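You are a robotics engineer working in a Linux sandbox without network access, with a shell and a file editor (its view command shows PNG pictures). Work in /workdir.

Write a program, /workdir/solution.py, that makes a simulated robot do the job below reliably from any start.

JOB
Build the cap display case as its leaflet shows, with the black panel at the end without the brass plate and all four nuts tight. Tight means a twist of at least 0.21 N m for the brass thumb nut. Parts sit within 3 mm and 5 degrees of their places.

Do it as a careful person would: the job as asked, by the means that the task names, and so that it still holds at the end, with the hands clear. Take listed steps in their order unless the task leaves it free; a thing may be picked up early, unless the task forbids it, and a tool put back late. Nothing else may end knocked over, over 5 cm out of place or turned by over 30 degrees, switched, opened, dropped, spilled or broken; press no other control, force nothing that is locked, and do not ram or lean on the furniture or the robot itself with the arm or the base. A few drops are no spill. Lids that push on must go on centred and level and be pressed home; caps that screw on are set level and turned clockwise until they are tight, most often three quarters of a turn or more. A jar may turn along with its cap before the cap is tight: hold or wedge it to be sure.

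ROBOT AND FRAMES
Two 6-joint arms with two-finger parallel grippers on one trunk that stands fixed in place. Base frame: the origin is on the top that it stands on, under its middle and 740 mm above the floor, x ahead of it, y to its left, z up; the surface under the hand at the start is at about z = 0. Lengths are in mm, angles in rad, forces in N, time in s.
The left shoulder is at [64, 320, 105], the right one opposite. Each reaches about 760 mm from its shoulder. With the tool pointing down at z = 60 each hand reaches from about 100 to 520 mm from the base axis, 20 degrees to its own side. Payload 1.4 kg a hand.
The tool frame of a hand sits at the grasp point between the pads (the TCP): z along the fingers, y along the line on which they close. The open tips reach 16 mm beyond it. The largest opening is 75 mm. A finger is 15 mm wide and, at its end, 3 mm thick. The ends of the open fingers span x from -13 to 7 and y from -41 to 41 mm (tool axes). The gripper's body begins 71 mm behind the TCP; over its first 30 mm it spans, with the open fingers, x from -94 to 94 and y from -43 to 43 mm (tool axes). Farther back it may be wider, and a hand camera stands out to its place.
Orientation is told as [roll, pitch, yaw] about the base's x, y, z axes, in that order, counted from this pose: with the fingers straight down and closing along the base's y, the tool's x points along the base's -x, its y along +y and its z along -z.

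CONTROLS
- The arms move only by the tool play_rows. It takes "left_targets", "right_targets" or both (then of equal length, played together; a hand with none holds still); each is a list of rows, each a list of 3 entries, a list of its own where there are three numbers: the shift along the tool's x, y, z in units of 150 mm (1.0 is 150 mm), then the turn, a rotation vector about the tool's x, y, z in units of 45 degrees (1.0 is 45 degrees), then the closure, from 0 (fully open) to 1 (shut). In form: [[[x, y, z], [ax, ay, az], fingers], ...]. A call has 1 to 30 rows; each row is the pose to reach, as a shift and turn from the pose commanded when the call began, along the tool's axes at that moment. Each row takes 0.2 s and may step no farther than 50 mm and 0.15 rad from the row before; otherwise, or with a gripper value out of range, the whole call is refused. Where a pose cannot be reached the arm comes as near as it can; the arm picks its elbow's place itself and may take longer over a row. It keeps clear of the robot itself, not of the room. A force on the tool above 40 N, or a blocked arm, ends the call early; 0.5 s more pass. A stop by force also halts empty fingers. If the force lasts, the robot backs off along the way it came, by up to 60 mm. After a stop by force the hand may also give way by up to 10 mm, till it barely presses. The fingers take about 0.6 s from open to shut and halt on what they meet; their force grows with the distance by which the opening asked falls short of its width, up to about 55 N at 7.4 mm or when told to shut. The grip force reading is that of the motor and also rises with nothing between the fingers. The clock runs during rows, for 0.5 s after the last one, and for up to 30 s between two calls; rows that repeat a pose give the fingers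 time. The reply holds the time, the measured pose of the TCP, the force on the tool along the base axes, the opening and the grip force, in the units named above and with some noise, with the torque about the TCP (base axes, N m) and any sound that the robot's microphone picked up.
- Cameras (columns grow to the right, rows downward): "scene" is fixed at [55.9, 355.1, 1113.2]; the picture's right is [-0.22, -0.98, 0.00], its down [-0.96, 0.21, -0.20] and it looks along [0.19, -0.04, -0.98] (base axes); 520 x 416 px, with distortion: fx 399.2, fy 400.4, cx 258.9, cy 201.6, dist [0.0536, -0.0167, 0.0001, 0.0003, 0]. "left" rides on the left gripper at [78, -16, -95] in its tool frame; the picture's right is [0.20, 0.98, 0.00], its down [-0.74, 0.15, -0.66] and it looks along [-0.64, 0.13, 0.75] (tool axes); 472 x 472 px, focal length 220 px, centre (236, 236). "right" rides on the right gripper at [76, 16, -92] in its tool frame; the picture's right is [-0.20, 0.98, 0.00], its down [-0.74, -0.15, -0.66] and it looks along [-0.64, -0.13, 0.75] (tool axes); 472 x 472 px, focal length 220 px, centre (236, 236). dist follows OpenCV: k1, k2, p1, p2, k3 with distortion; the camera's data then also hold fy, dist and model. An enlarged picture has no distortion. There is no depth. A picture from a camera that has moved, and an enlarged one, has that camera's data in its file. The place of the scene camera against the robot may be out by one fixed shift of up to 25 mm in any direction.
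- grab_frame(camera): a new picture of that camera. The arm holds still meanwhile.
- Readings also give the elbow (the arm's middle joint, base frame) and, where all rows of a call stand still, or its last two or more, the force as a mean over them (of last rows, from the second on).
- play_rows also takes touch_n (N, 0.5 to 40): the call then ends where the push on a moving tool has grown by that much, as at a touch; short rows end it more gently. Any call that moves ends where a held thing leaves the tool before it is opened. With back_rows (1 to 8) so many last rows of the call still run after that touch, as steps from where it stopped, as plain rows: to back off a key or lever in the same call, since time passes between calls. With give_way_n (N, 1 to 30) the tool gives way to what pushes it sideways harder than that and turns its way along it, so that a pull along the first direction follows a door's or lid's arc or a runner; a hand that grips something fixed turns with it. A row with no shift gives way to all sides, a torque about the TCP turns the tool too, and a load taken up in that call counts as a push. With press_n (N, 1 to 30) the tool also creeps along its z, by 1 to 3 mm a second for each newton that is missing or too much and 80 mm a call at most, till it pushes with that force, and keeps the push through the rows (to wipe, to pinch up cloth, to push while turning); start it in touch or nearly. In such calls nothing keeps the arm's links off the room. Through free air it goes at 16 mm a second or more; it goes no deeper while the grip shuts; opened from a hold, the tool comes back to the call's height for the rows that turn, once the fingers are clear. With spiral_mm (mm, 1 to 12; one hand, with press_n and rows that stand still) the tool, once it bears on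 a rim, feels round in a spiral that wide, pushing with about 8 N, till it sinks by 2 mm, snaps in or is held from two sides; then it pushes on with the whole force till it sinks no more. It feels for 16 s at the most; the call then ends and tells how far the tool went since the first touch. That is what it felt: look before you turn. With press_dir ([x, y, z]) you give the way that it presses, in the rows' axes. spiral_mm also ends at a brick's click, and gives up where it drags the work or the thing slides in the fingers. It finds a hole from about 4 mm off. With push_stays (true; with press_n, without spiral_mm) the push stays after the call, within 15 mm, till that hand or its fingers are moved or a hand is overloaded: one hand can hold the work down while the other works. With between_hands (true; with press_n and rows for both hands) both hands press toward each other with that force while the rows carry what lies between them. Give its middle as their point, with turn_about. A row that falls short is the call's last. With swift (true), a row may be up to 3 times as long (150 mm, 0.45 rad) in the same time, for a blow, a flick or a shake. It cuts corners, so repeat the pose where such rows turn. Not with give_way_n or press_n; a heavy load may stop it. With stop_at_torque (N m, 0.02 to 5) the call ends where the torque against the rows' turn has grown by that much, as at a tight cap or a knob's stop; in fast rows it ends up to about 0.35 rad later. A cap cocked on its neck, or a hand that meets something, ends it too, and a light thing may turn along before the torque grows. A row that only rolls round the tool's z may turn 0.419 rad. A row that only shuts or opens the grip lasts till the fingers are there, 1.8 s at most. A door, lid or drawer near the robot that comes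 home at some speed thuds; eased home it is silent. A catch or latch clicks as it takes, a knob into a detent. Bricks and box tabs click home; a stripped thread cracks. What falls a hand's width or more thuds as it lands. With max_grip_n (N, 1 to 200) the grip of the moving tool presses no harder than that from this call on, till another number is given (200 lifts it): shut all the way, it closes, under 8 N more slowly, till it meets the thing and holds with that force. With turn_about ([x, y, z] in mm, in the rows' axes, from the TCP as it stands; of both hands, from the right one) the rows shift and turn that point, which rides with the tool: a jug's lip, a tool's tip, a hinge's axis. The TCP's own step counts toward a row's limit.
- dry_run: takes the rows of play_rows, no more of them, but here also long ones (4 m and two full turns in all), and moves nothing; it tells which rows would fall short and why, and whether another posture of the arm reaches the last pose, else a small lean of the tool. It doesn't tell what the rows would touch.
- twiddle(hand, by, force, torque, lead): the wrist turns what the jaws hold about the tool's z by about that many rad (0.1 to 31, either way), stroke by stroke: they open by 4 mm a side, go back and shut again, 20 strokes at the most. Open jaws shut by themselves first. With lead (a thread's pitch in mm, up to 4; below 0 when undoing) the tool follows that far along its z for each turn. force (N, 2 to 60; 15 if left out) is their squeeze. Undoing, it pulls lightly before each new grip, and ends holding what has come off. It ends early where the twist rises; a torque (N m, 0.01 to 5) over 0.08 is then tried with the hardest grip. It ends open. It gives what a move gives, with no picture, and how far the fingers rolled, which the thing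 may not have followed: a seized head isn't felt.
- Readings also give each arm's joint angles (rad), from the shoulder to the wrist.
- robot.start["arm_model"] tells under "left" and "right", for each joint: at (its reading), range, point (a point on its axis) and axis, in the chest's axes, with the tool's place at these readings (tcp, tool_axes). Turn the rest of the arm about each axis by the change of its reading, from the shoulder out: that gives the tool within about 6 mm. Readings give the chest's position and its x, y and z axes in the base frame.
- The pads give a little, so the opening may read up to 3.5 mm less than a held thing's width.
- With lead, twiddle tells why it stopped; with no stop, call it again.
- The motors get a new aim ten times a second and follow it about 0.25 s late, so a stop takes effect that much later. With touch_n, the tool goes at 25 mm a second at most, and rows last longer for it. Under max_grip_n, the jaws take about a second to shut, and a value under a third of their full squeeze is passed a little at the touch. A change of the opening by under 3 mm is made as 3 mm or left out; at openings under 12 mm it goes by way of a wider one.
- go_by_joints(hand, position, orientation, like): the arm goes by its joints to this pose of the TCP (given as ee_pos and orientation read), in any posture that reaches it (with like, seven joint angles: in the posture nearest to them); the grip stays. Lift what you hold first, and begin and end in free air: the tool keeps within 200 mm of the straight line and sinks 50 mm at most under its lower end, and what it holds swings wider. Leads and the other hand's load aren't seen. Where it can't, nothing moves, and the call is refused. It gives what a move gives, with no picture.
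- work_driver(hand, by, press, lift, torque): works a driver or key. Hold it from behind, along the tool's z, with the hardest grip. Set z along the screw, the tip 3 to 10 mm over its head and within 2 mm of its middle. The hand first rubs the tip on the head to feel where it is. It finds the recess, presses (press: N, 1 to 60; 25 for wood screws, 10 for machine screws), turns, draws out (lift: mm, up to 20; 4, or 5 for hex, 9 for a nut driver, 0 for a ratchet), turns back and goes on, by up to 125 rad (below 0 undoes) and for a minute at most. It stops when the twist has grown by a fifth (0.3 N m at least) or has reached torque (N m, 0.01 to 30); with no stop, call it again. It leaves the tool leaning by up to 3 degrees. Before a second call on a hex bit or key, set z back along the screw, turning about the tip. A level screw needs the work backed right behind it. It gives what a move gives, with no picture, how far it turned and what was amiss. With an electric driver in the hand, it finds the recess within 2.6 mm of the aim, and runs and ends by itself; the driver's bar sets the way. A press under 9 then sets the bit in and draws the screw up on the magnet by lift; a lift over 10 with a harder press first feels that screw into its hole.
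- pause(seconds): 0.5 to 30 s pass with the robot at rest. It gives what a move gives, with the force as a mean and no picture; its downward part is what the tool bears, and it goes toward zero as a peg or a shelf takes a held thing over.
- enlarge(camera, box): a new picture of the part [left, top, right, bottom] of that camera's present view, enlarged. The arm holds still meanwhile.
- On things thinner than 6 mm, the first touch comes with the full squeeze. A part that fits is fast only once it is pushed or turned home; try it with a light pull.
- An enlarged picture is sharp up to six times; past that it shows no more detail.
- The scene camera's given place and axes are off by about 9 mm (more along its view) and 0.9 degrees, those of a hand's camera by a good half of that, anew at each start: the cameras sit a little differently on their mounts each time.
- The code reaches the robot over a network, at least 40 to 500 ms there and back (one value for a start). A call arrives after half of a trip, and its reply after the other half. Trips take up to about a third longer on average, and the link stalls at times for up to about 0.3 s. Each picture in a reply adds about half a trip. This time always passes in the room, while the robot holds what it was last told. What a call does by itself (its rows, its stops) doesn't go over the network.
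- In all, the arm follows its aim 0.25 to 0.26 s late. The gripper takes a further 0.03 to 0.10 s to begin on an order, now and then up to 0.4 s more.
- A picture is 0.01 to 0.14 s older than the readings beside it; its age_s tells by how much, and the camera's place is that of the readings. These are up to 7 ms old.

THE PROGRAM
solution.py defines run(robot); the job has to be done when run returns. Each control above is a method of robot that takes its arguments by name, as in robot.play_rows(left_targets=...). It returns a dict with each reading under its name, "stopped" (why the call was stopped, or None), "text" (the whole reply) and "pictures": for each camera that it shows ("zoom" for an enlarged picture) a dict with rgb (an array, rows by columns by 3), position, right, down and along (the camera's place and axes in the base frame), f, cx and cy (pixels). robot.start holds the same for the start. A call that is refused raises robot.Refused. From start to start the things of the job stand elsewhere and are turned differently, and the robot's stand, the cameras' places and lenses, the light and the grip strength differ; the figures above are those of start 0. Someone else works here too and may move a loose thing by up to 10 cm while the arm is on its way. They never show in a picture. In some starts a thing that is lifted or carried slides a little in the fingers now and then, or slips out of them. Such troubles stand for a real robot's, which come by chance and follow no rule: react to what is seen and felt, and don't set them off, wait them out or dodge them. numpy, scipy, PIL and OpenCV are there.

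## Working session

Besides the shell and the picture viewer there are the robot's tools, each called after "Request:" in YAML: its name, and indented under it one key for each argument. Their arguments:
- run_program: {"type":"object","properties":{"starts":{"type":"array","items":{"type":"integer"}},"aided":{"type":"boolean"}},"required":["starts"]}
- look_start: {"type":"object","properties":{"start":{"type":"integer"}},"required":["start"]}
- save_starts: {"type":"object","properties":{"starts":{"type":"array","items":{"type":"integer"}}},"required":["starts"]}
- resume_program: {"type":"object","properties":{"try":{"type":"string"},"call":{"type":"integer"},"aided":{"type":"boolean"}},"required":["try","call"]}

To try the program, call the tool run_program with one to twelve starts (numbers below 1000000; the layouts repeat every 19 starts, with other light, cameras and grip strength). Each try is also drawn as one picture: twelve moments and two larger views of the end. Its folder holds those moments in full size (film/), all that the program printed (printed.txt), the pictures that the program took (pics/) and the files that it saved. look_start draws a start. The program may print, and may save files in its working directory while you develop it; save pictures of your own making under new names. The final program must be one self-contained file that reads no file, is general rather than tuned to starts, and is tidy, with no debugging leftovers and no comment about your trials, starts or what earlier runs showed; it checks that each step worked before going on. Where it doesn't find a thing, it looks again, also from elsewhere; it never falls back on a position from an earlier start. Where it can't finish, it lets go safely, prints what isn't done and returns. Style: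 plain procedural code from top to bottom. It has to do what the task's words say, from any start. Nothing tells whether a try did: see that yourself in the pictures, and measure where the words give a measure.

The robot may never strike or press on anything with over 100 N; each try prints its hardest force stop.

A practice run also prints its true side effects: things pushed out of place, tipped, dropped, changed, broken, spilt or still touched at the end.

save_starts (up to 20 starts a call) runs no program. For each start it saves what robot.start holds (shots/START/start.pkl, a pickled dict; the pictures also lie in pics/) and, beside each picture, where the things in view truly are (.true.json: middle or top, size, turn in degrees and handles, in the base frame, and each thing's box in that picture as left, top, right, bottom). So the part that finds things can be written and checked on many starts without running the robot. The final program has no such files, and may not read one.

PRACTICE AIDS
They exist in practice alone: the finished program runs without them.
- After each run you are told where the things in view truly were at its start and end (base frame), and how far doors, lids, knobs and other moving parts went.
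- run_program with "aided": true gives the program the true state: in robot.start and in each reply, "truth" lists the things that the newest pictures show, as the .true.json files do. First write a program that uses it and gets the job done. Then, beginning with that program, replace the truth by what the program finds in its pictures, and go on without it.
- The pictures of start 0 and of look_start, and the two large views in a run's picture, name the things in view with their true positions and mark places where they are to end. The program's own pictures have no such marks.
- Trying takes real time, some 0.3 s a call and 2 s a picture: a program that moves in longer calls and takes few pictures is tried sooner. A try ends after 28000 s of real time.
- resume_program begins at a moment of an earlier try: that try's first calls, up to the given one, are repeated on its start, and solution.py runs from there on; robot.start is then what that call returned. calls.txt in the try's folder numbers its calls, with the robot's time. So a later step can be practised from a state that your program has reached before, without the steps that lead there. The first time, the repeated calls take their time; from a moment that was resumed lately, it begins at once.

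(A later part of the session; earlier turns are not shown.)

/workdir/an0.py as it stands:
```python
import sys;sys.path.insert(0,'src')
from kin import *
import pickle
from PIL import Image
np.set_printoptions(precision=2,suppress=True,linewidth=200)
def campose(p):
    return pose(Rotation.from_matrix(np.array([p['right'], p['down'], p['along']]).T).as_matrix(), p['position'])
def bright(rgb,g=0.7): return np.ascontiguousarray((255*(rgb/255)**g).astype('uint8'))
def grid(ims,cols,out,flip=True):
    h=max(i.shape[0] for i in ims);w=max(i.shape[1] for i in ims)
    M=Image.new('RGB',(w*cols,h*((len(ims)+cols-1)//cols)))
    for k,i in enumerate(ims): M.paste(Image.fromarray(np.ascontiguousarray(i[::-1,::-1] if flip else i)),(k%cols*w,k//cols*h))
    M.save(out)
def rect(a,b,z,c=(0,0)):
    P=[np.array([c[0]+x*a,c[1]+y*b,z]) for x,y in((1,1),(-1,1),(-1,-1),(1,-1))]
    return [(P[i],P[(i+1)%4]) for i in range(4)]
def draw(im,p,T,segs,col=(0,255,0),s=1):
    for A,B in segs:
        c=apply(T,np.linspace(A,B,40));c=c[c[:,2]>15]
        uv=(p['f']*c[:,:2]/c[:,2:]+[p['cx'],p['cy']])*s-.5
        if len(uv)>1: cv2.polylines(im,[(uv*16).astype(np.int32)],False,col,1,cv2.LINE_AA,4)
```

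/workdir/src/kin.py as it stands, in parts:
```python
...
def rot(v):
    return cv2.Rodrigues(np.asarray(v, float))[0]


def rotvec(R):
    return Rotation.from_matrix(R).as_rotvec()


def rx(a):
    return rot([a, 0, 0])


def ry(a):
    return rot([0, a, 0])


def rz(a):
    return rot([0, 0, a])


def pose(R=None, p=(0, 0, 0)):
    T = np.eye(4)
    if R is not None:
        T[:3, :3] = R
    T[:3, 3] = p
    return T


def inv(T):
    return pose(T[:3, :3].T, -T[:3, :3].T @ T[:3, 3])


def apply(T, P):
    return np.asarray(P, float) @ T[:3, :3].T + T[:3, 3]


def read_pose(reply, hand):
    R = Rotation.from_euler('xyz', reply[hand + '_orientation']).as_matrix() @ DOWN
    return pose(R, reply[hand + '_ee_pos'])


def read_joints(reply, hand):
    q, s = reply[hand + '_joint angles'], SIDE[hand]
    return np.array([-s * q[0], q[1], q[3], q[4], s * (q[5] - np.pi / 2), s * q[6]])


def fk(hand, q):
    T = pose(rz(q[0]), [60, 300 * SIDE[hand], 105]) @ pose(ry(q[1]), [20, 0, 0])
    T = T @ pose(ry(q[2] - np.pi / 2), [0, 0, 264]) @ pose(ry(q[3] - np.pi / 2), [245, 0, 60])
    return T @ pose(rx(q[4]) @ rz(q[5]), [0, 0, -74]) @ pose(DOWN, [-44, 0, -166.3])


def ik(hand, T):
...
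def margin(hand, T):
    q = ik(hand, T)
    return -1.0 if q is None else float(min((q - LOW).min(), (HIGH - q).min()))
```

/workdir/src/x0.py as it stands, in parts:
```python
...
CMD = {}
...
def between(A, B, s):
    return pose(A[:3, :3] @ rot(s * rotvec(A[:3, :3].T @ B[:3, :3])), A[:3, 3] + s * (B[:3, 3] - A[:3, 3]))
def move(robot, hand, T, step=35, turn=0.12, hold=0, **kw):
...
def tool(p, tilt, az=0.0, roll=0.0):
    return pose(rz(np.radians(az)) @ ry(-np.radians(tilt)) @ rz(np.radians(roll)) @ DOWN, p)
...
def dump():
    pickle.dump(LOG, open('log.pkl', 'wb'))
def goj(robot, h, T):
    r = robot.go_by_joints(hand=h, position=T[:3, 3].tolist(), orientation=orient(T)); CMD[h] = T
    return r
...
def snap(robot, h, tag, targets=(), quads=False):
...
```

View /workdir/tmp/a.png

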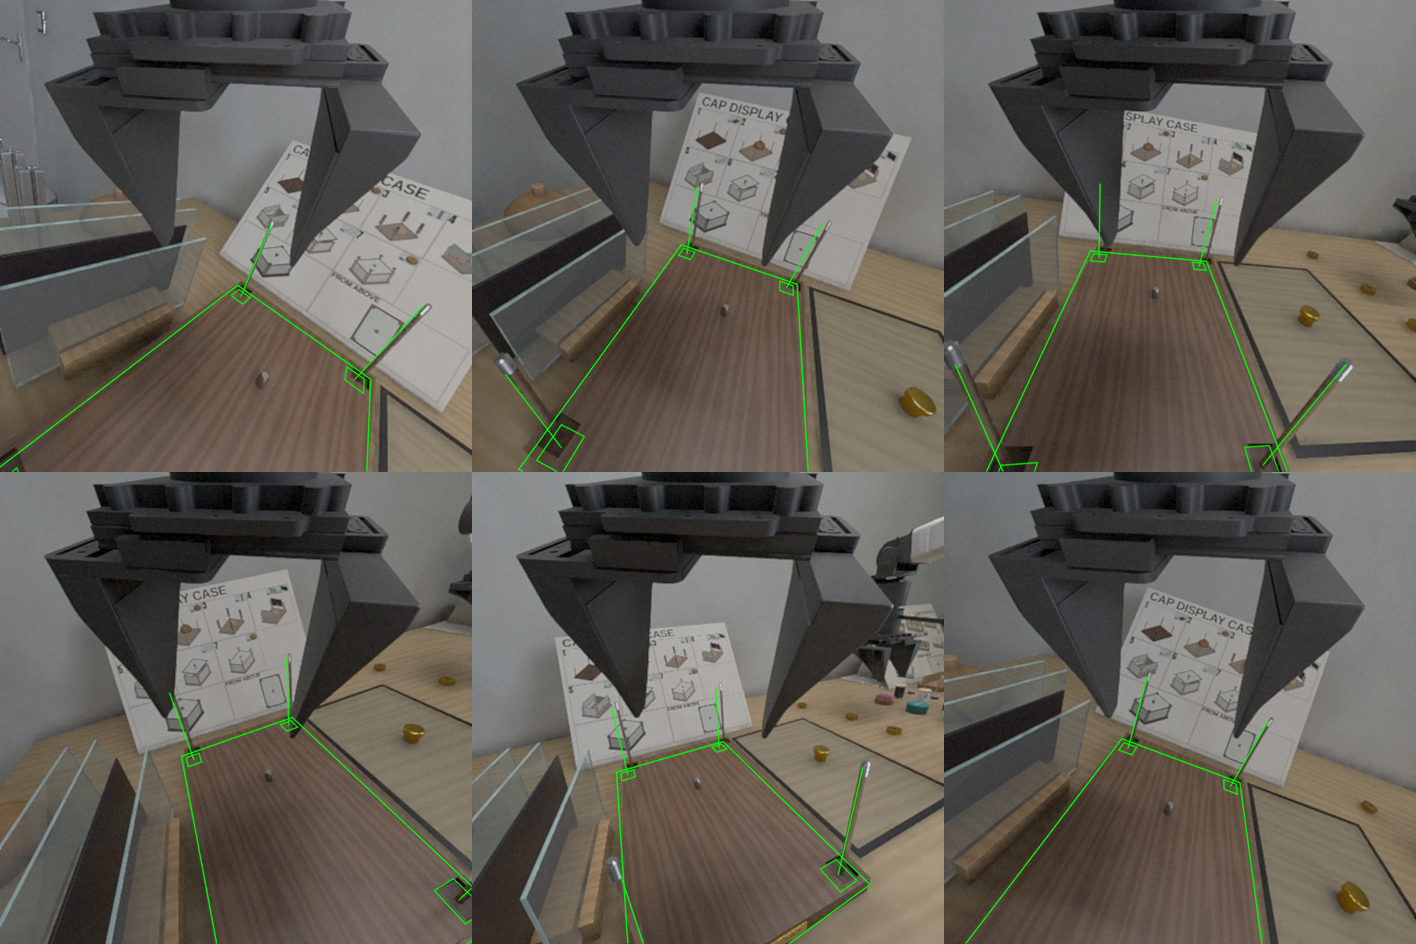

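```bash
cd /workdir; cat > an1.py <<'E'
from an0 import *
from scipy.sparse import lil_matrix
def prep(p):
    g=np.log(p['rgb'].astype(np.float32)+6)
    g=cv2.GaussianBlur(g,(0,0),0.7)
    im=np.dstack([g.mean(2),3*(g[...,0]-g[...,1]),2*(g[...,1]-g[...,2])])
    return dict(im=im,f=p['f'],c=np.array([p['cx'],p['cy']]))
def search(v,P,D,reach,mask=None):
    ok=P[:,2]>15
    z=np.where(ok,P[:,2],1)[:,None]
    xy=P[:,:2]/z;uv=v['f']*xy+v['c']
    t=D[:,:2]-xy*D[:,2:];t/=np.linalg.norm(t,axis=1,keepdims=True)+1e-9
    n=np.c_[-t[:,1],t[:,0]]
    H,W=v['im'].shape[:2]
    ok&=(uv.min(1)>4)&(uv[:,0]<W-4)&(uv[:,1]<H-4)
    if mask is not None:
        b=np.clip((219.5*xy+236).astype(int),0,471);ok&=~mask[b[:,1],b[:,0]]
    I=np.flatnonzero(ok)
    if not len(I): return I,np.zeros((0,3)),np.zeros(0)
    uv,t,n=uv[I],t[I],n[I]
    s=np.arange(-reach-1.5,reach+1.6,0.5);prof=0
    for k in(-2,-1,0,1,2):
        g=(uv[:,None]+s[None,:,None]*n[:,None]+k*t[:,None]-.5).astype(np.float32)
        prof=prof+cv2.remap(v['im'],g[...,0],g[...,1],cv2.INTER_LINEAR,borderMode=cv2.BORDER_REPLICATE)/5
    d=np.linalg.norm(prof[:,2:]-prof[:,:-2],axis=2);s=s[1:-1]
    pk=(d[:,1:-1]>=d[:,:-2])&(d[:,1:-1]>d[:,2:])
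    sc=np.where(pk,np.minimum(d[:,1:-1],.15)*np.exp(-.7*(s[1:-1]/reach)**2),0)
    j=sc.argmax(1)+1;r=np.arange(len(I))
    a,b,c=d[r,j-1],d[r,j],d[r,j+1]
    off=s[j]+.25*(a-c)/np.minimum(a-2*b+c,-1e-9)
    good=(sc.max(1)>0)&(b>.025)
    q=(uv+off[:,None]*n-v['c'])/v['f']
    m=np.c_[n,-(n*q).sum(1)]*v['f']
    return I[good],m[good],np.minimum(b[good]/.08,1)
names=['a','b','zt','ra','rb','rr','pk','lx','ly','lyaw','lz','lw','pegx','pegr']
g0=np.array([164,116,20,145,97,3,12,22,-250,0.017,4,10,30,5.])
def model(g,eye):
    a,b,zt,ra,rb,rr,pk,lx,ly,lyaw,lz,lw,pegx,pegr=g
    P=[];D=[];K=[]
    def add(A,B,n,k):
        A=np.array(A,float);B=np.array(B,float);s=(np.arange(n)+.5)/n
        P.append(A+s[:,None]*(B-A));D.append(np.tile(B-A,(n,1)));K.append(np.full(n,k))
    for i,(A,B) in enumerate(rect(a,b,zt)):
        out=np.cross(B-A,[0,0,1])
        add(A,B,60,0 if out@(eye-A)<0 else -1)
    for x in(-1,1):
        for y in(-1,1):
            c=np.array([ra*x,rb*y,0])
            for A,B in rect(pk,pk,zt,c): add(A+.1*(B-A),B-.1*(B-A),5,1)
            e=eye-c;ang=np.arctan2(e[1],e[0]);h=np.arccos(min(1,rr/np.hypot(*e[:2])))
            for sg in(-1,1):
                o=c+rr*np.array([np.cos(ang+sg*h),np.sin(ang+sg*h),0]);add(o+[0,0,25],o+[0,0,154],30,2)
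    T=pose(rz(lyaw),[lx,ly,0])
    for w,k in((0,3),(lw,4)):
        for A,B in rect(162-w,114-w,lz):
            A,B=apply(T,[A,B]);out=np.cross(B-A,[0,0,1])
            if w==0 and out@(eye-A)>0: A=A*[1,1,0];B=B*[1,1,0]
            add(A,B,40,k)
    return np.vstack(P),np.vstack(D),np.hstack(K)
def delta(x): return pose(rot(x[:3]),x[3:6])
def measure(V,T,g,reach,mask):
    P,D,K=model(g,inv(T)[:3,3]);o=[]
    for v in V:
        I,m,w=search(v,apply(T,P),D@T[:3,:3].T,reach,mask);k=K[I]>=0
        o.append((I[k],m[k],w[k]))
    return [np.concatenate(x) for x in zip(*o)]
def resid(T,P,M):
    c=apply(T,P[M[0]]);return (c*M[1]).sum(1)/c[:,2]*M[2]
def fitpose(V,T,g,mask,sched):
    for VV,reach in sched:
        M=measure([V[i] for i in VV],T,g,reach,mask);P=model(g,inv(T)[:3,3])[0]
        f=lambda x:np.r_[resid(delta(x)@T,P,M),x[:3]*10,x[3:]*.05]
        x=least_squares(f,np.zeros(6),loss='cauchy',f_scale=max(.4,reach/5),x_scale=[.01]*3+[2]*3).x
        T=delta(x)@T
    r=resid(T,P,M)
    return T,M,(np.abs(r)<.7).sum(),len(r)
def gmask(L):
    st=np.array([l['pics'][0]['rgb'].mean(2) for l in L]);m=np.percentile(st,90,axis=0)<85
    m[:240]=0
    return cv2.dilate(m.astype('uint8'),np.ones((11,11)))>0
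def bundle(Ts,Ms,g,free):
    n=len(Ts)
    def f(x):
        gg=g.copy();gg[free]+=x[6*n:];o=[]
        for i in range(n):
            T=delta(x[6*i:6*i+6])@Ts[i];o.append(resid(T,model(gg,inv(Ts[i])[:3,3])[0],Ms[i]))
        return o
    for it in range(4):
        x=np.zeros(6*n+len(free));r0=f(x);H=np.zeros((len(x),len(x)));b=np.zeros(len(x));Js=[]
        for k in range(6):
            y=x.copy();e=1e-5 if k<3 else 1e-3;y[k:6*n:6]=e;Js.append([(a-c)/e for a,c in zip(f(y),r0)])
        for k in range(len(free)):
            y=x.copy();y[6*n+k]=1e-4;Js.append([(a-c)/1e-4 for a,c in zip(f(y),r0)])
        for i in range(n):
            J=np.array([j[i] for j in Js]).T;w=1/(1+(r0[i]/.4)**2);ix=np.r_[6*i:6*i+6,6*n:len(x)]
            H[np.ix_(ix,ix)]+=J.T@(J*w[:,None]);b[ix]+=J.T@(w*r0[i])
        x=-np.linalg.solve(H+1e-3*np.eye(len(x)),b)
        Ts=[delta(x[6*i:6*i+6])@Ts[i] for i in range(n)];g=g.copy();g[free]+=x[6*n:]
    return Ts,g
if __name__=='__main__':
    run=sys.argv[1];B=pose(rz(np.radians(float(sys.argv[4]))),[float(sys.argv[2]),float(sys.argv[3]),0])
    L=[l for l in pickle.load(open(run+'/log.pkl','rb')) if l['tag']=='cal']
    mask=gmask(L);g=g0.copy()
    Vs=[[prep(p) for p in l['pics']] for l in L]
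    Ts=[inv(campose(l['pics'][0]))@B for l in L]
    for rep,sched in enumerate([[([0],14),([0],10),([0],6),([0],4)],[([0],5),([0],3),([1,2],4)],[([1,2],4),([1,2],2.5)],[([1,2],2)],[([1,2],2)]]):
        R=[fitpose(V,T,g,mask,sched) for V,T in zip(Vs,Ts)]
        Ts,g=bundle([r[0] for r in R],[r[1] for r in R],g,list(range(12)))
        print(dict(zip(names,g.round(2).tolist())),np.round(np.sort([r[2]/r[3] for r in R])[::6],2))
    pickle.dump((Ts,g,[r[2]/r[3] for r in R]),open(run+'/fit.pkl','wb'))
    ims=[]
    for i in range(6):
        p=L[i*3]['pics'][1+i%2];im=bright(p['rgb']);T=Ts[i*3];P=apply(T,model(g,inv(T)[:3,3])[0]);P=P[P[:,2]>10]
        for u,v in (p['f']*P[:,:2]/P[:,2:]+[p['cx'],p['cy']]).astype(int):
            if 0<=u<472 and 0<=v<472: im[v,u]=(0,255,0)
        ims.append(im)
    grid(ims,3,'tmp/a.png')
E
time python3 an1.py runs/004_start0 320.5 211 0
```

```text
{'a': 164.51, 'b': 116.46, 'zt': 20.95, 'ra': 146.58, 'rb': 98.42, 'rr': 2.35, 'pk': 11.18, 'lx': 24.75, 'ly': -251.7, 'lyaw': 0.02, 'lz': 0.23, 'lw': 7.96, 'pegx': 30.0, 'pegr': 5.0} [0.44 0.54 0.58 0.59 0.61 0.61 0.63 0.64 0.65 0.67]
{'a': 164.42, 'b': 116.35, 'zt': 21.65, 'ra': 146.46, 'rb': 98.39, 'rr': 2.32, 'pk': 11.31, 'lx': 25.13, 'ly': -251.11, 'lyaw': 0.02, 'lz': 0.64, 'lw': 8.81, 'pegx': 30.0, 'pegr': 5.0} [0.45 0.7  0.74 0.75 0.77 0.78 0.79 0.81 0.83 0.84]
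{'a': 164.44, 'b': 116.38, 'zt': 22.15, 'ra': 146.48, 'rb': 98.43, 'rr': 2.3, 'pk': 11.33, 'lx': 25.25, 'ly': -251.19, 'lyaw': 0.02, 'lz': 1.07, 'lw': 8.81, 'pegx': 30.0, 'pegr': 5.0} [0.58 0.73 0.78 0.81 0.83 0.85 0.86 0.89 0.91 0.93]
{'a': 164.45, 'b': 116.39, 'zt': 22.36, 'ra': 146.49, 'rb': 98.44, 'rr': 2.3, 'pk': 11.33, 'lx': 25.28, 'ly': -251.25, 'lyaw': 0.02, 'lz': 1.26, 'lw': 8.79, 'pegx': 30.0, 'pegr': 5.0} [0.61 0.73 0.79 0.82 0.84 0.87 0.87 0.9  0.92 0.93]
{'a': 164.43, 'b': 116.38, 'zt': 22.45, 'ra': 146.47, 'rb': 98.43, 'rr': 2.29, 'pk': 11.33, 'lx': 25.29, 'ly': -251.26, 'lyaw': 0.02, 'lz': 1.32, 'lw': 8.78, 'pegx': 30.0, 'pegr': 5.0} [0.63 0.74 0.79 0.82 0.84 0.87 0.87 0.9  0.92 0.93]
real	0m29.489s
user	0m28.830s
sys	0m0.685s
```

View /workdir/tmp/a.png

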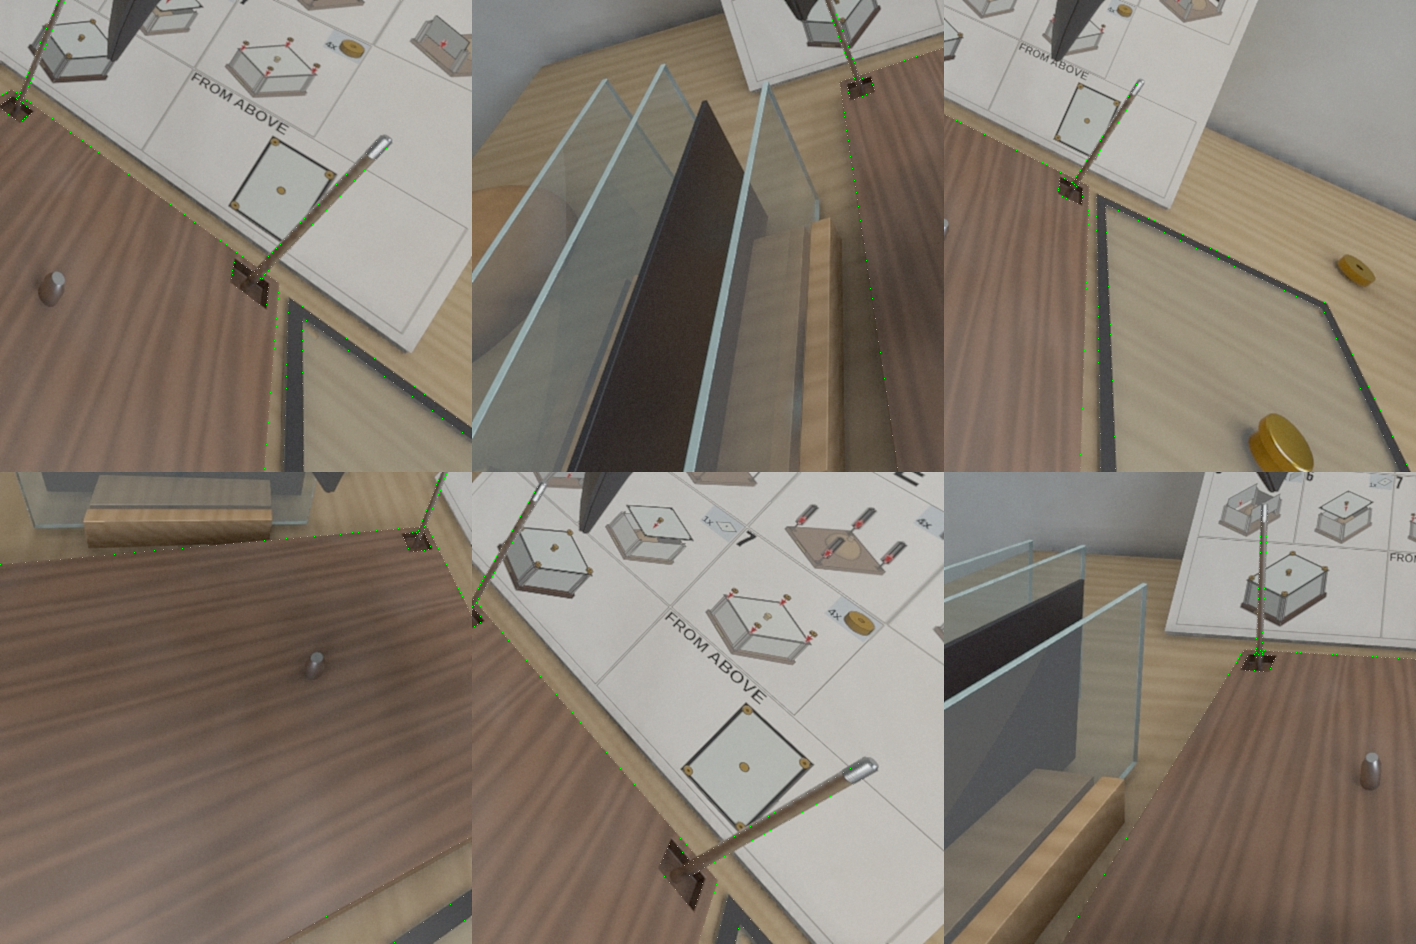

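```bash
cd /workdir; cat > an2.py <<'E'
from an1 import *
run=sys.argv[1]
L=[l for l in pickle.load(open(run+'/log.pkl','rb')) if l['tag']=='cal']
Ts,g,q=pickle.load(open(run+'/fit.pkl','rb'))
k=164/g[0]
h=L[0]['hand']
I=[i for i in range(len(L)) if q[i]>.7]
C=[inv(Ts[i]) for i in I]
for c in C: c[:3,3]*=k
Cr=[campose(L[i]['pics'][0]) for i in I];Tr=[read_pose(L[i]['r'],h) for i in I]
X=np.mean([inv(t)@c for t,c in zip(Tr,Cr)],0);X=pose(Rotation.from_matrix(X[:3,:3]).as_matrix(),X[:3,3])
print(X,np.std([(inv(t)@c)[:3,3] for t,c in zip(Tr,Cr)],0))
Q=np.array([ik(h,c@inv(X)) for c in Cr]);Qc=np.array([ik(h,L[i]['cmd']) for i in I])
Qp=np.array([ik(h,L[max(i-1,0)]['cmd']) for i in I])
print('cmd-read',((Qc-Q)*np.sign(Qc-Qp)).mean(0)*1000,((Qc-Q)*np.sign(Qc-Qp)).std(0)*1000,(Qc-Q).mean(0)*1000)
def frames(q):
    T=pose(rz(q[0]), [60, 300, 105]);F=[T]
    for S in(pose(ry(q[1]), [20, 0, 0]),pose(ry(q[2] - np.pi / 2), [0, 0, 264]),pose(ry(q[3] - np.pi / 2), [245, 0, 60]),pose(rx(q[4]),[0,0,-74]),pose(rz(q[5]))):
        T=T@S;F.append(T)
    return F
def grav(q):
    F=frames(q);ax=[2,1,1,1,0,2]
    M=[(1,1.4,[0,0,132]),(2,1.0,[120,0,50]),(3,.45,[20,0,-55]),(4,.4,[0,0,-10]),(5,.9,[-10,0,-70])]
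    return np.array([sum(np.cross(apply(F[j],c)-F[i][:3,3],[0,0,-9.81e-3*m])@F[i][:3,ax[i]] for j,m,c in M if j>=i) for i in range(6)])
G=np.array([grav(q) for q in Q]);S=np.sign(Qc-Qp)
def pred(x,i,use):
    q=Q[i]+use[0]*x[12:18]+use[1]*x[18:24]*G[i]+use[2]*x[24:30]*S[i]+use[3]*x[30:36]*np.tanh(G[i]/.1)+use[4]*x[36:42]*(Q[i]-Q.mean(0))
    return fk(h,q)@X@delta(x[6:12])
for use in([0,0,0,0,0],[1,0,0,0,0],[1,1,0,0,0],[1,1,1,0,0],[1,1,0,1,0],[1,1,1,1,0],[1,1,1,1,1]):
    def f(x,raw=False):
        B=pose(rz(x[2]),[float(sys.argv[2])+x[0],float(sys.argv[3])+x[1],x[3]])@pose(rot([x[4],x[5],0]))
        o=[]
        for i in range(len(I)):
            D=inv(pred(x,i,use))@B@C[i];o.append(np.r_[rotvec(D[:3,:3])*300,D[:3,3]])
        if raw: return np.array(o)
        return np.r_[np.ravel(o),x[:2]*.5,x[2]*30,x[3]*.1,x[4:6]*100,x[6:9]*20,x[9:12]*.05,x[12:]*5]
    x=least_squares(f,np.zeros(42),loss='soft_l1',x_scale='jac').x;o=f(x,True)
    print(use,'rms deg',np.degrees(np.median(abs(o[:,:3]),0)*1.48/300),'mm',np.median(abs(o[:,3:]),0)*1.48)
    print('   B',x[:2],x[3],np.degrees(x[[2,4,5]]),'cam',np.degrees(x[6:9]),x[9:12]);print(np.degrees(x[12:]).reshape(-1,6)[np.array(use)>0])
E
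python3 an2.py runs/004_start0 320.5 211
```

```text
[[  0.2   -0.74  -0.64  77.96]
 [  0.98   0.15   0.13 -16.29]
 [ -0.    -0.66   0.76 -93.88]
 [  0.     0.     0.     1.  ]] [0.2  0.21 0.18]
cmd-read [3.98 5.44 6.03 5.39 5.69 7.59] [7.47 5.48 9.21 7.72 5.45 7.  ] [-1.15  2.81 -3.62  3.82  0.11  1.24]
[0, 0, 0, 0, 0] rms deg [0.33 0.18 0.51] mm [1.01 1.1  1.2 ]
   B [ 3.04 -4.47] 4.576054671066876 [-0.25 -0.48 -0.6 ] cam [-0.36  1.74 -1.06] [-10.57  -4.35  -2.24]
[]
[1, 0, 0, 0, 0] rms deg [0.1  0.14 0.1 ] mm [0.79 0.63 0.68]
   B [-4.02  0.61] 1.3411041385149347 [0.13 0.02 0.86] cam [-0.28  0.29  0.41] [-5.53 -4.48 -1.47]
[[ 0.27  0.83 -0.75  1.56  0.43  2.05]]
[1, 1, 0, 0, 0] rms deg [0.09 0.15 0.11] mm [0.73 0.66 0.67]
   B [-4.93  0.65] -0.4224507892425175 [0.07 0.08 1.07] cam [-0.25  0.29  0.41] [-5.49 -5.11 -0.84]
[[ 0.21  0.83 -1.18  1.53  0.44  2.05]
 [-0.    0.02  0.09  0.1   0.66  0.33]]
[1, 1, 1, 0, 0] rms deg [0.08 0.08 0.06] mm [0.49 0.42 0.49]
   B [-5.    0.65] -0.7757120985944362 [0.1  0.09 1.13] cam [-0.23  0.29  0.41] [-5.48 -5.2  -1.02]
[[ 0.21  0.88 -1.19  1.48  0.44  2.06]
 [-0.    0.02  0.09  0.11  0.76 -0.05]
 [-0.17 -0.03 -0.03 -0.01 -0.04 -0.07]]
[1, 1, 0, 1, 0] rms deg [0.1  0.15 0.11] mm [0.7  0.59 0.66]
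   B [-4.85  0.66] -0.5824536364187342 [0.04 0.1  1.06] cam [-0.25  0.28  0.41] [-5.49 -5.16 -0.8 ]
[[ 0.19  0.65 -0.58  0.75  0.47  2.04]
 [-0.    0.01  0.09  0.11  0.31  0.53]
 [-0.    0.21 -0.58  0.75  0.08 -0.01]]
[1, 1, 1, 1, 0] rms deg [0.08 0.08 0.06] mm [0.43 0.41 0.48]
   B [-4.9   0.66] -0.9477348955685858 [0.06 0.11 1.12] cam [-0.23  0.28  0.4 ] [-5.5  -5.27 -0.95]
[[ 0.19  0.71 -0.57  0.65  0.47  2.05]
 [ 0.    0.02  0.09  0.1   0.13  0.92]
 [-0.17 -0.03 -0.02 -0.01 -0.05 -0.06]
 [-0.    0.2  -0.57  0.81  0.13 -0.09]]
[1, 1, 1, 1, 1] rms deg [0.07 0.06 0.05] mm [0.43 0.43 0.51]
   B [-5.35  0.68] -0.4621471899304003 [0.02 0.15 1.2 ] cam [-0.17  0.29  0.41] [-5.48 -5.56 -0.81]
[[ 0.15  1.26 -1.11  0.82  0.47  2.03]
 [ 0.   -0.11  0.22  0.06  1.16  0.61]
 [-0.16 -0.04 -0.02 -0.01 -0.04 -0.07]
 [-0.    0.16 -1.11  0.94  0.15  0.03]
 [-0.01  1.12 -0.07 -0.07  0.52  0.05]]
```

```bash
cd /workdir; cat > src/e3.py <<'E'
def run(robot):
    h = 'left'
    tr = {t['name']: t for t in robot.start['truth']}
    P0 = np.array(tr['case plinth']['centre']); P0[2] = 0
    CMD[h] = read_pose(robot.start, h)
    T = CMD[h].copy(); T[2, 3] = 160
    move(robot, h, T)
    az = np.degrees(np.arctan2(T[1, 3] - 300, T[0, 3] - 60))
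    goj(robot, h, tool([T[0, 3] + 20, T[1, 3], 260], 30, az * .7))
    H = []
    for T in (tool([300, 400, 260], 35, 20), tool([470, 150, 230], 35, -10), tool([220, 200, 220], 25, -30)):
        goj(robot, h, T); q = ik(h, T)
        for d in [4] * 7 + [-4] * 14 + [2] * 16 + [40, -40, 40, 1, 1, 1, -15, -1, -1, -1, 15, 1, 1, 1]:
            q = q + d * 1e-3 * np.array([1, 1, -1, 1, 1, 1])
            r = move(robot, h, fk(h, q))
            H.append(np.r_[d, q, ik(h, read_pose(r, h)), read_joints(r, h), r['left_ft_force']])
    np.save('hyst.npy', np.array(H))
    move(robot, h, tool([340, 211, 230], 25, -10))
    rng = np.random.default_rng(1)
    n = 0
    while n < 40:
        p = rng.uniform([170, 80, 205], [440, 420, 330]) + P0 - [320, 211, 0]
        az = np.degrees(np.arctan2(P0[1] - p[1], 480 - p[0])) * 0.7 + rng.uniform(-30, 30)
        T = tool(p, rng.uniform(10, 45), az + rng.uniform(-20, 20), rng.uniform(-50, 50))
        C = T @ pose(np.array([[.203, .979, 0], [-.739, .153, -.656], [-.642, .133, .755]]).T, [77, -16, -94])
        c = apply(inv(C), P0 + [[146, -98, 20], [146, 98, 20], [30, 0, 20]]); uv = 220 * c[:, :2] / c[:, 2:]
        if (c[:, 2] < 0).any() or (np.abs(uv[:, 0]) > 210).any() or (uv[:, 1] > 10).any() or (uv[:, 1] < -220).any() or C[2, 3] < 215: continue
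        if min(margin(h, between(CMD[h], T, s)) for s in np.linspace(0, 1, 10)) < 0.03: continue
        move(robot, h, T); snap(robot, h, 'cal', quads=True); n += 1
    dump()
E
cat src/kin.py src/x0.py src/e3.py > solution.py
```

```text
(no output)
```

Request:
run_program:
  starts: [1,3,9,17]
  aided: true

```text
start 1: the program ran to its end; ended at 360 s after 359 calls; force stops 0; side effects: none; picture: runs/005_start1/film.png
truly, at the start (base frame, mm): case plinth middle [328.0, 215.0, 79.0], turned -89.0 degrees; slotted post middle [221.0, 636.0, 76.0], turned -111.0 degrees; slotted post middle [281.0, 613.0, 76.0], turned -111.0 degrees; slotted post middle [198.0, 576.0, 76.0], turned -111.0 degrees; slotted post middle [258.0, 553.0, 76.0], turned -111.0 degrees; short panel middle [339.0, 369.0, 68.0], turned -5.0 degrees; back panel middle [341.0, 406.0, 68.0], turned -5.0 degrees; long panel middle [344.0, 444.0, 68.0], turned -5.0 degrees; long panel middle [348.0, 481.0, 67.0], turned -5.0 degrees; cap block middle [436.0, 589.0, 41.0], turned -87.0 degrees; case lid middle [340.0, -69.0, 14.0], turned -87.0 degrees; brass thumb nut middle [125.0, -197.0, 7.0], turned -10.0 degrees; brass thumb nut middle [178.0, -245.0, 7.0], turned 161.0 degrees; brass thumb nut middle [446.0, -306.0, 7.0], turned 87.0 degrees; brass thumb nut middle [497.0, -305.0, 7.0], turned 12.0 degrees; button tin middle [388.0, -425.0, 13.0], turned -90.0 degrees
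truly, at the end (base frame, mm): case plinth middle [328.0, 215.0, 79.0], turned -89.0 degrees; slotted post middle [221.0, 636.0, 76.0], turned -111.0 degrees; slotted post middle [281.0, 613.0, 76.0], turned -111.0 degrees; slotted post middle [198.0, 576.0, 76.0], turned -111.0 degrees; slotted post middle [258.0, 553.0, 76.0], turned -111.0 degrees; short panel middle [339.0, 369.0, 68.0], turned -5.0 degrees; back panel middle [341.0, 406.0, 68.0], turned -5.0 degrees; long panel middle [344.0, 444.0, 68.0], turned -5.0 degrees; long panel middle [348.0, 481.0, 67.0], turned -5.0 degrees; cap block middle [436.0, 589.0, 41.0], turned -87.0 degrees; case lid middle [340.0, -69.0, 14.0], turned -87.0 degrees; brass thumb nut middle [125.0, -197.0, 7.0], turned -10.0 degrees; brass thumb nut middle [178.0, -245.0, 7.0], turned 161.0 degrees; brass thumb nut middle [446.0, -306.0, 7.0], turned 87.0 degrees; brass thumb nut middle [497.0, -305.0, 7.0], turned 12.0 degrees; button tin middle [388.0, -425.0, 13.0], turned -90.0 degrees

start 3: the program ran to its end; ended at 262 s after 359 calls; force stops 0; side effects: none; picture: runs/005_start3/film.png
truly, at the start (base frame, mm): case plinth middle [332.0, 221.0, 79.0], turned -88.0 degrees; slotted post middle [143.0, 631.0, 76.0], turned -104.0 degrees; slotted post middle [205.0, 615.0, 76.0], turned -104.0 degrees; slotted post middle [128.0, 569.0, 76.0], turned -104.0 degrees; slotted post middle [190.0, 553.0, 76.0], turned -104.0 degrees; short panel middle [350.0, 376.0, 68.0], turned 3.0 degrees; back panel middle [348.0, 414.0, 68.0], turned 3.0 degrees; long panel middle [346.0, 452.0, 68.0], turned 3.0 degrees; long panel middle [344.0, 490.0, 68.0], turned 3.0 degrees; cap block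 middle [369.0, 616.0, 41.0], turned -65.0 degrees; case lid middle [336.0, -40.0, 14.0], turned -89.0 degrees; brass thumb nut middle [266.0, -344.0, 7.0], turned -29.0 degrees; brass thumb nut middle [247.0, -203.0, 7.0], turned 135.0 degrees; brass thumb nut middle [315.0, -238.0, 7.0], turned 91.0 degrees; brass thumb nut middle [564.0, -258.0, 7.0], turned -128.0 degrees; post holder middle [166.0, 592.0, 14.0], turned -104.0 degrees
truly, at the end (base frame, mm): case plinth middle [332.0, 221.0, 79.0], turned -88.0 degrees; slotted post middle [143.0, 631.0, 76.0], turned -104.0 degrees; slotted post middle [205.0, 615.0, 76.0], turned -104.0 degrees; slotted post middle [128.0, 569.0, 76.0], turned -104.0 degrees; slotted post middle [190.0, 553.0, 76.0], turned -104.0 degrees; short panel middle [350.0, 376.0, 68.0], turned 3.0 degrees; back panel middle [348.0, 414.0, 68.0], turned 3.0 degrees; long panel middle [346.0, 452.0, 68.0], turned 3.0 degrees; long panel middle [344.0, 490.0, 68.0], turned 3.0 degrees; cap block middle [369.0, 616.0, 41.0], turned -65.0 degrees; case lid middle [336.0, -40.0, 14.0], turned -89.0 degrees; brass thumb nut middle [266.0, -344.0, 7.0], turned -29.0 degrees; brass thumb nut middle [247.0, -203.0, 7.0], turned 135.0 degrees; brass thumb nut middle [315.0, -238.0, 7.0], turned 91.0 degrees; brass thumb nut middle [564.0, -258.0, 7.0], turned -128.0 degrees; button tin middle [388.0, -425.0, 13.0], turned -90.0 degrees

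start 9: the program ran to its end; ended at 327 s after 359 calls; force stops 0; side effects: none; picture: runs/005_start9/film.png
truly, at the start (base frame, mm): case plinth middle [332.0, 215.0, 79.0], turned -89.0 degrees; slotted post middle [302.0, 639.0, 76.0], turned -102.0 degrees; slotted post middle [364.0, 626.0, 76.0], turned -102.0 degrees; slotted post middle [289.0, 576.0, 76.0], turned -102.0 degrees; slotted post middle [351.0, 563.0, 76.0], turned -102.0 degrees; short panel middle [315.0, 374.0, 68.0], turned 0.0 degrees; back panel middle [315.0, 412.0, 68.0], turned 0.0 degrees; long panel middle [315.0, 450.0, 68.0], turned 0.0 degrees; long panel middle [315.0, 488.0, 68.0], turned 0.0 degrees; cap block middle [526.0, 604.0, 41.0], turned 16.0 degrees; case lid middle [341.0, -66.0, 14.0], turned -90.0 degrees; brass thumb nut middle [244.0, -225.0, 7.0], turned 1.0 degrees; brass thumb nut middle [383.0, -239.0, 7.0], turned 63.0 degrees; brass thumb nut middle [320.0, -326.0, 7.0], turned -29.0 degrees; brass thumb nut middle [519.0, -227.0, 7.0], turned 102.0 degrees; post holder middle [327.0, 601.0, 14.0], turned -102.0 degrees
truly, at the end (base frame, mm): case plinth middle [332.0, 215.0, 79.0], turned -89.0 degrees; slotted post middle [302.0, 639.0, 76.0], turned -102.0 degrees; slotted post middle [364.0, 626.0, 76.0], turned -102.0 degrees; slotted post middle [289.0, 576.0, 76.0], turned -102.0 degrees; slotted post middle [351.0, 563.0, 76.0], turned -102.0 degrees; short panel middle [315.0, 374.0, 68.0], turned 0.0 degrees; back panel middle [315.0, 412.0, 68.0], turned 0.0 degrees; long panel middle [315.0, 450.0, 68.0], turned 0.0 degrees; long panel middle [315.0, 488.0, 68.0], turned 0.0 degrees; cap block middle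 [526.0, 604.0, 41.0], turned 16.0 degrees; case lid middle [341.0, -66.0, 14.0], turned -90.0 degrees; brass thumb nut middle [244.0, -225.0, 7.0], turned 1.0 degrees; brass thumb nut middle [383.0, -239.0, 7.0], turned 63.0 degrees; brass thumb nut middle [320.0, -326.0, 7.0], turned -29.0 degrees; brass thumb nut middle [519.0, -227.0, 7.0], turned 102.0 degrees; button tin middle [388.0, -425.0, 13.0], turned -90.0 degrees

start 17: the program ran to its end; ended at 308 s after 359 calls; force stops 0; side effects: none; picture: runs/005_start17/film.png
truly, at the start (base frame, mm): case plinth middle [323.0, 311.0, 79.0], turned -92.0 degrees; slotted post middle [95.0, 590.0, 76.0], turned -84.0 degrees; slotted post middle [159.0, 597.0, 76.0], turned -84.0 degrees; slotted post middle [102.0, 527.0, 76.0], turned -84.0 degrees; slotted post middle [166.0, 534.0, 76.0], turned -84.0 degrees; short panel middle [379.0, 479.0, 68.0], turned 3.0 degrees; back panel middle [377.0, 517.0, 68.0], turned 3.0 degrees; long panel middle [375.0, 555.0, 68.0], turned 3.0 degrees; long panel middle [373.0, 593.0, 68.0], turned 3.0 degrees; cap block middle [507.0, 716.0, 41.0], turned 77.0 degrees; case lid middle [355.0, 45.0, 14.0], turned -90.0 degrees; brass thumb nut middle [122.0, -93.0, 7.0], turned 86.0 degrees; brass thumb nut middle [322.0, -164.0, 7.0], turned 165.0 degrees; brass thumb nut middle [297.0, -219.0, 7.0], turned -137.0 degrees; brass thumb nut middle [380.0, -187.0, 7.0], turned 31.0 degrees; button tin middle [388.0, -325.0, 13.0], turned -90.0 degrees
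truly, at the end (base frame, mm): case plinth middle [323.0, 311.0, 79.0], turned -92.0 degrees; slotted post middle [95.0, 590.0, 76.0], turned -84.0 degrees; slotted post middle [159.0, 597.0, 76.0], turned -84.0 degrees; slotted post middle [102.0, 527.0, 76.0], turned -84.0 degrees; slotted post middle [166.0, 534.0, 76.0], turned -84.0 degrees; short panel middle [379.0, 479.0, 68.0], turned 3.0 degrees; back panel middle [377.0, 517.0, 68.0], turned 3.0 degrees; long panel middle [375.0, 555.0, 68.0], turned 3.0 degrees; long panel middle [373.0, 593.0, 68.0], turned 3.0 degrees; cap block middle [507.0, 716.0, 41.0], turned 77.0 degrees; case lid middle [355.0, 45.0, 14.0], turned -90.0 degrees; brass thumb nut middle [122.0, -93.0, 7.0], turned 86.0 degrees; brass thumb nut middle [322.0, -164.0, 7.0], turned 165.0 degrees; brass thumb nut middle [297.0, -219.0, 7.0], turned -137.0 degrees; brass thumb nut middle [380.0, -187.0, 7.0], turned 31.0 degrees; button tin middle [388.0, -325.0, 13.0], turned -90.0 degrees
```

```bash
cd /workdir; ls runs; python3 -c "import matplotlib"; python3 - <<'E'
import numpy as np,glob,cv2
im=np.full((4*250,3*600,3),255,'uint8')
cols=[(0,0,0),(0,0,255),(0,160,0),(255,0,0),(200,0,200),(0,150,200)]
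for k,f in enumerate(sorted(glob.glob('runs/*/hyst.npy'))):
    H=np.load(f);n=len(H)//3
    e=(H[:,1:7]-H[:,7:13])*1000*[1,1,-1,1,1,1]
    for b in range(3):
        cv2.line(im,(b*600,k*250+125),(b*600+590,k*250+125),(180,180,180))
        for y in(-20,-10,10,20): cv2.line(im,(b*600,k*250+125+y*5),(b*600+590,k*250+125+y*5),(225,225,225))
        for j in range(6):
            pts=np.c_[b*600+np.arange(n)*11+10,k*250+125-5*e[b*n:(b+1)*n,j]].astype(np.int32)
            cv2.polylines(im,[pts],False,cols[j],1,cv2.LINE_AA)
    print(f,np.std(H[:,7:13]-H[:,13:19],0)*1000)
cv2.imwrite('tmp/a.png',im)
E
```

```text
002_start0
003_start0
004_start0
005_start1
005_start17
005_start3
005_start9
runs/005_start1/hyst.npy [0.91343041 1.06850271 1.3944459  1.05139103 1.1890955  1.07803764]
runs/005_start17/hyst.npy [0.92328408 0.96455038 1.30269676 1.10350614 1.04132936 1.01071992]
runs/005_start3/hyst.npy [0.92160676 0.97292643 1.39229809 1.07143043 1.11707503 1.05670034]
runs/005_start9/hyst.npy [0.99640519 1.0368932  1.3602294  1.06451264 1.09217527 1.05095392]Traceback (most recent call last):
  File "<string>", line 1, in <module>
    import matplotlib
ModuleNotFoundError: No module named 'matplotlib'
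```

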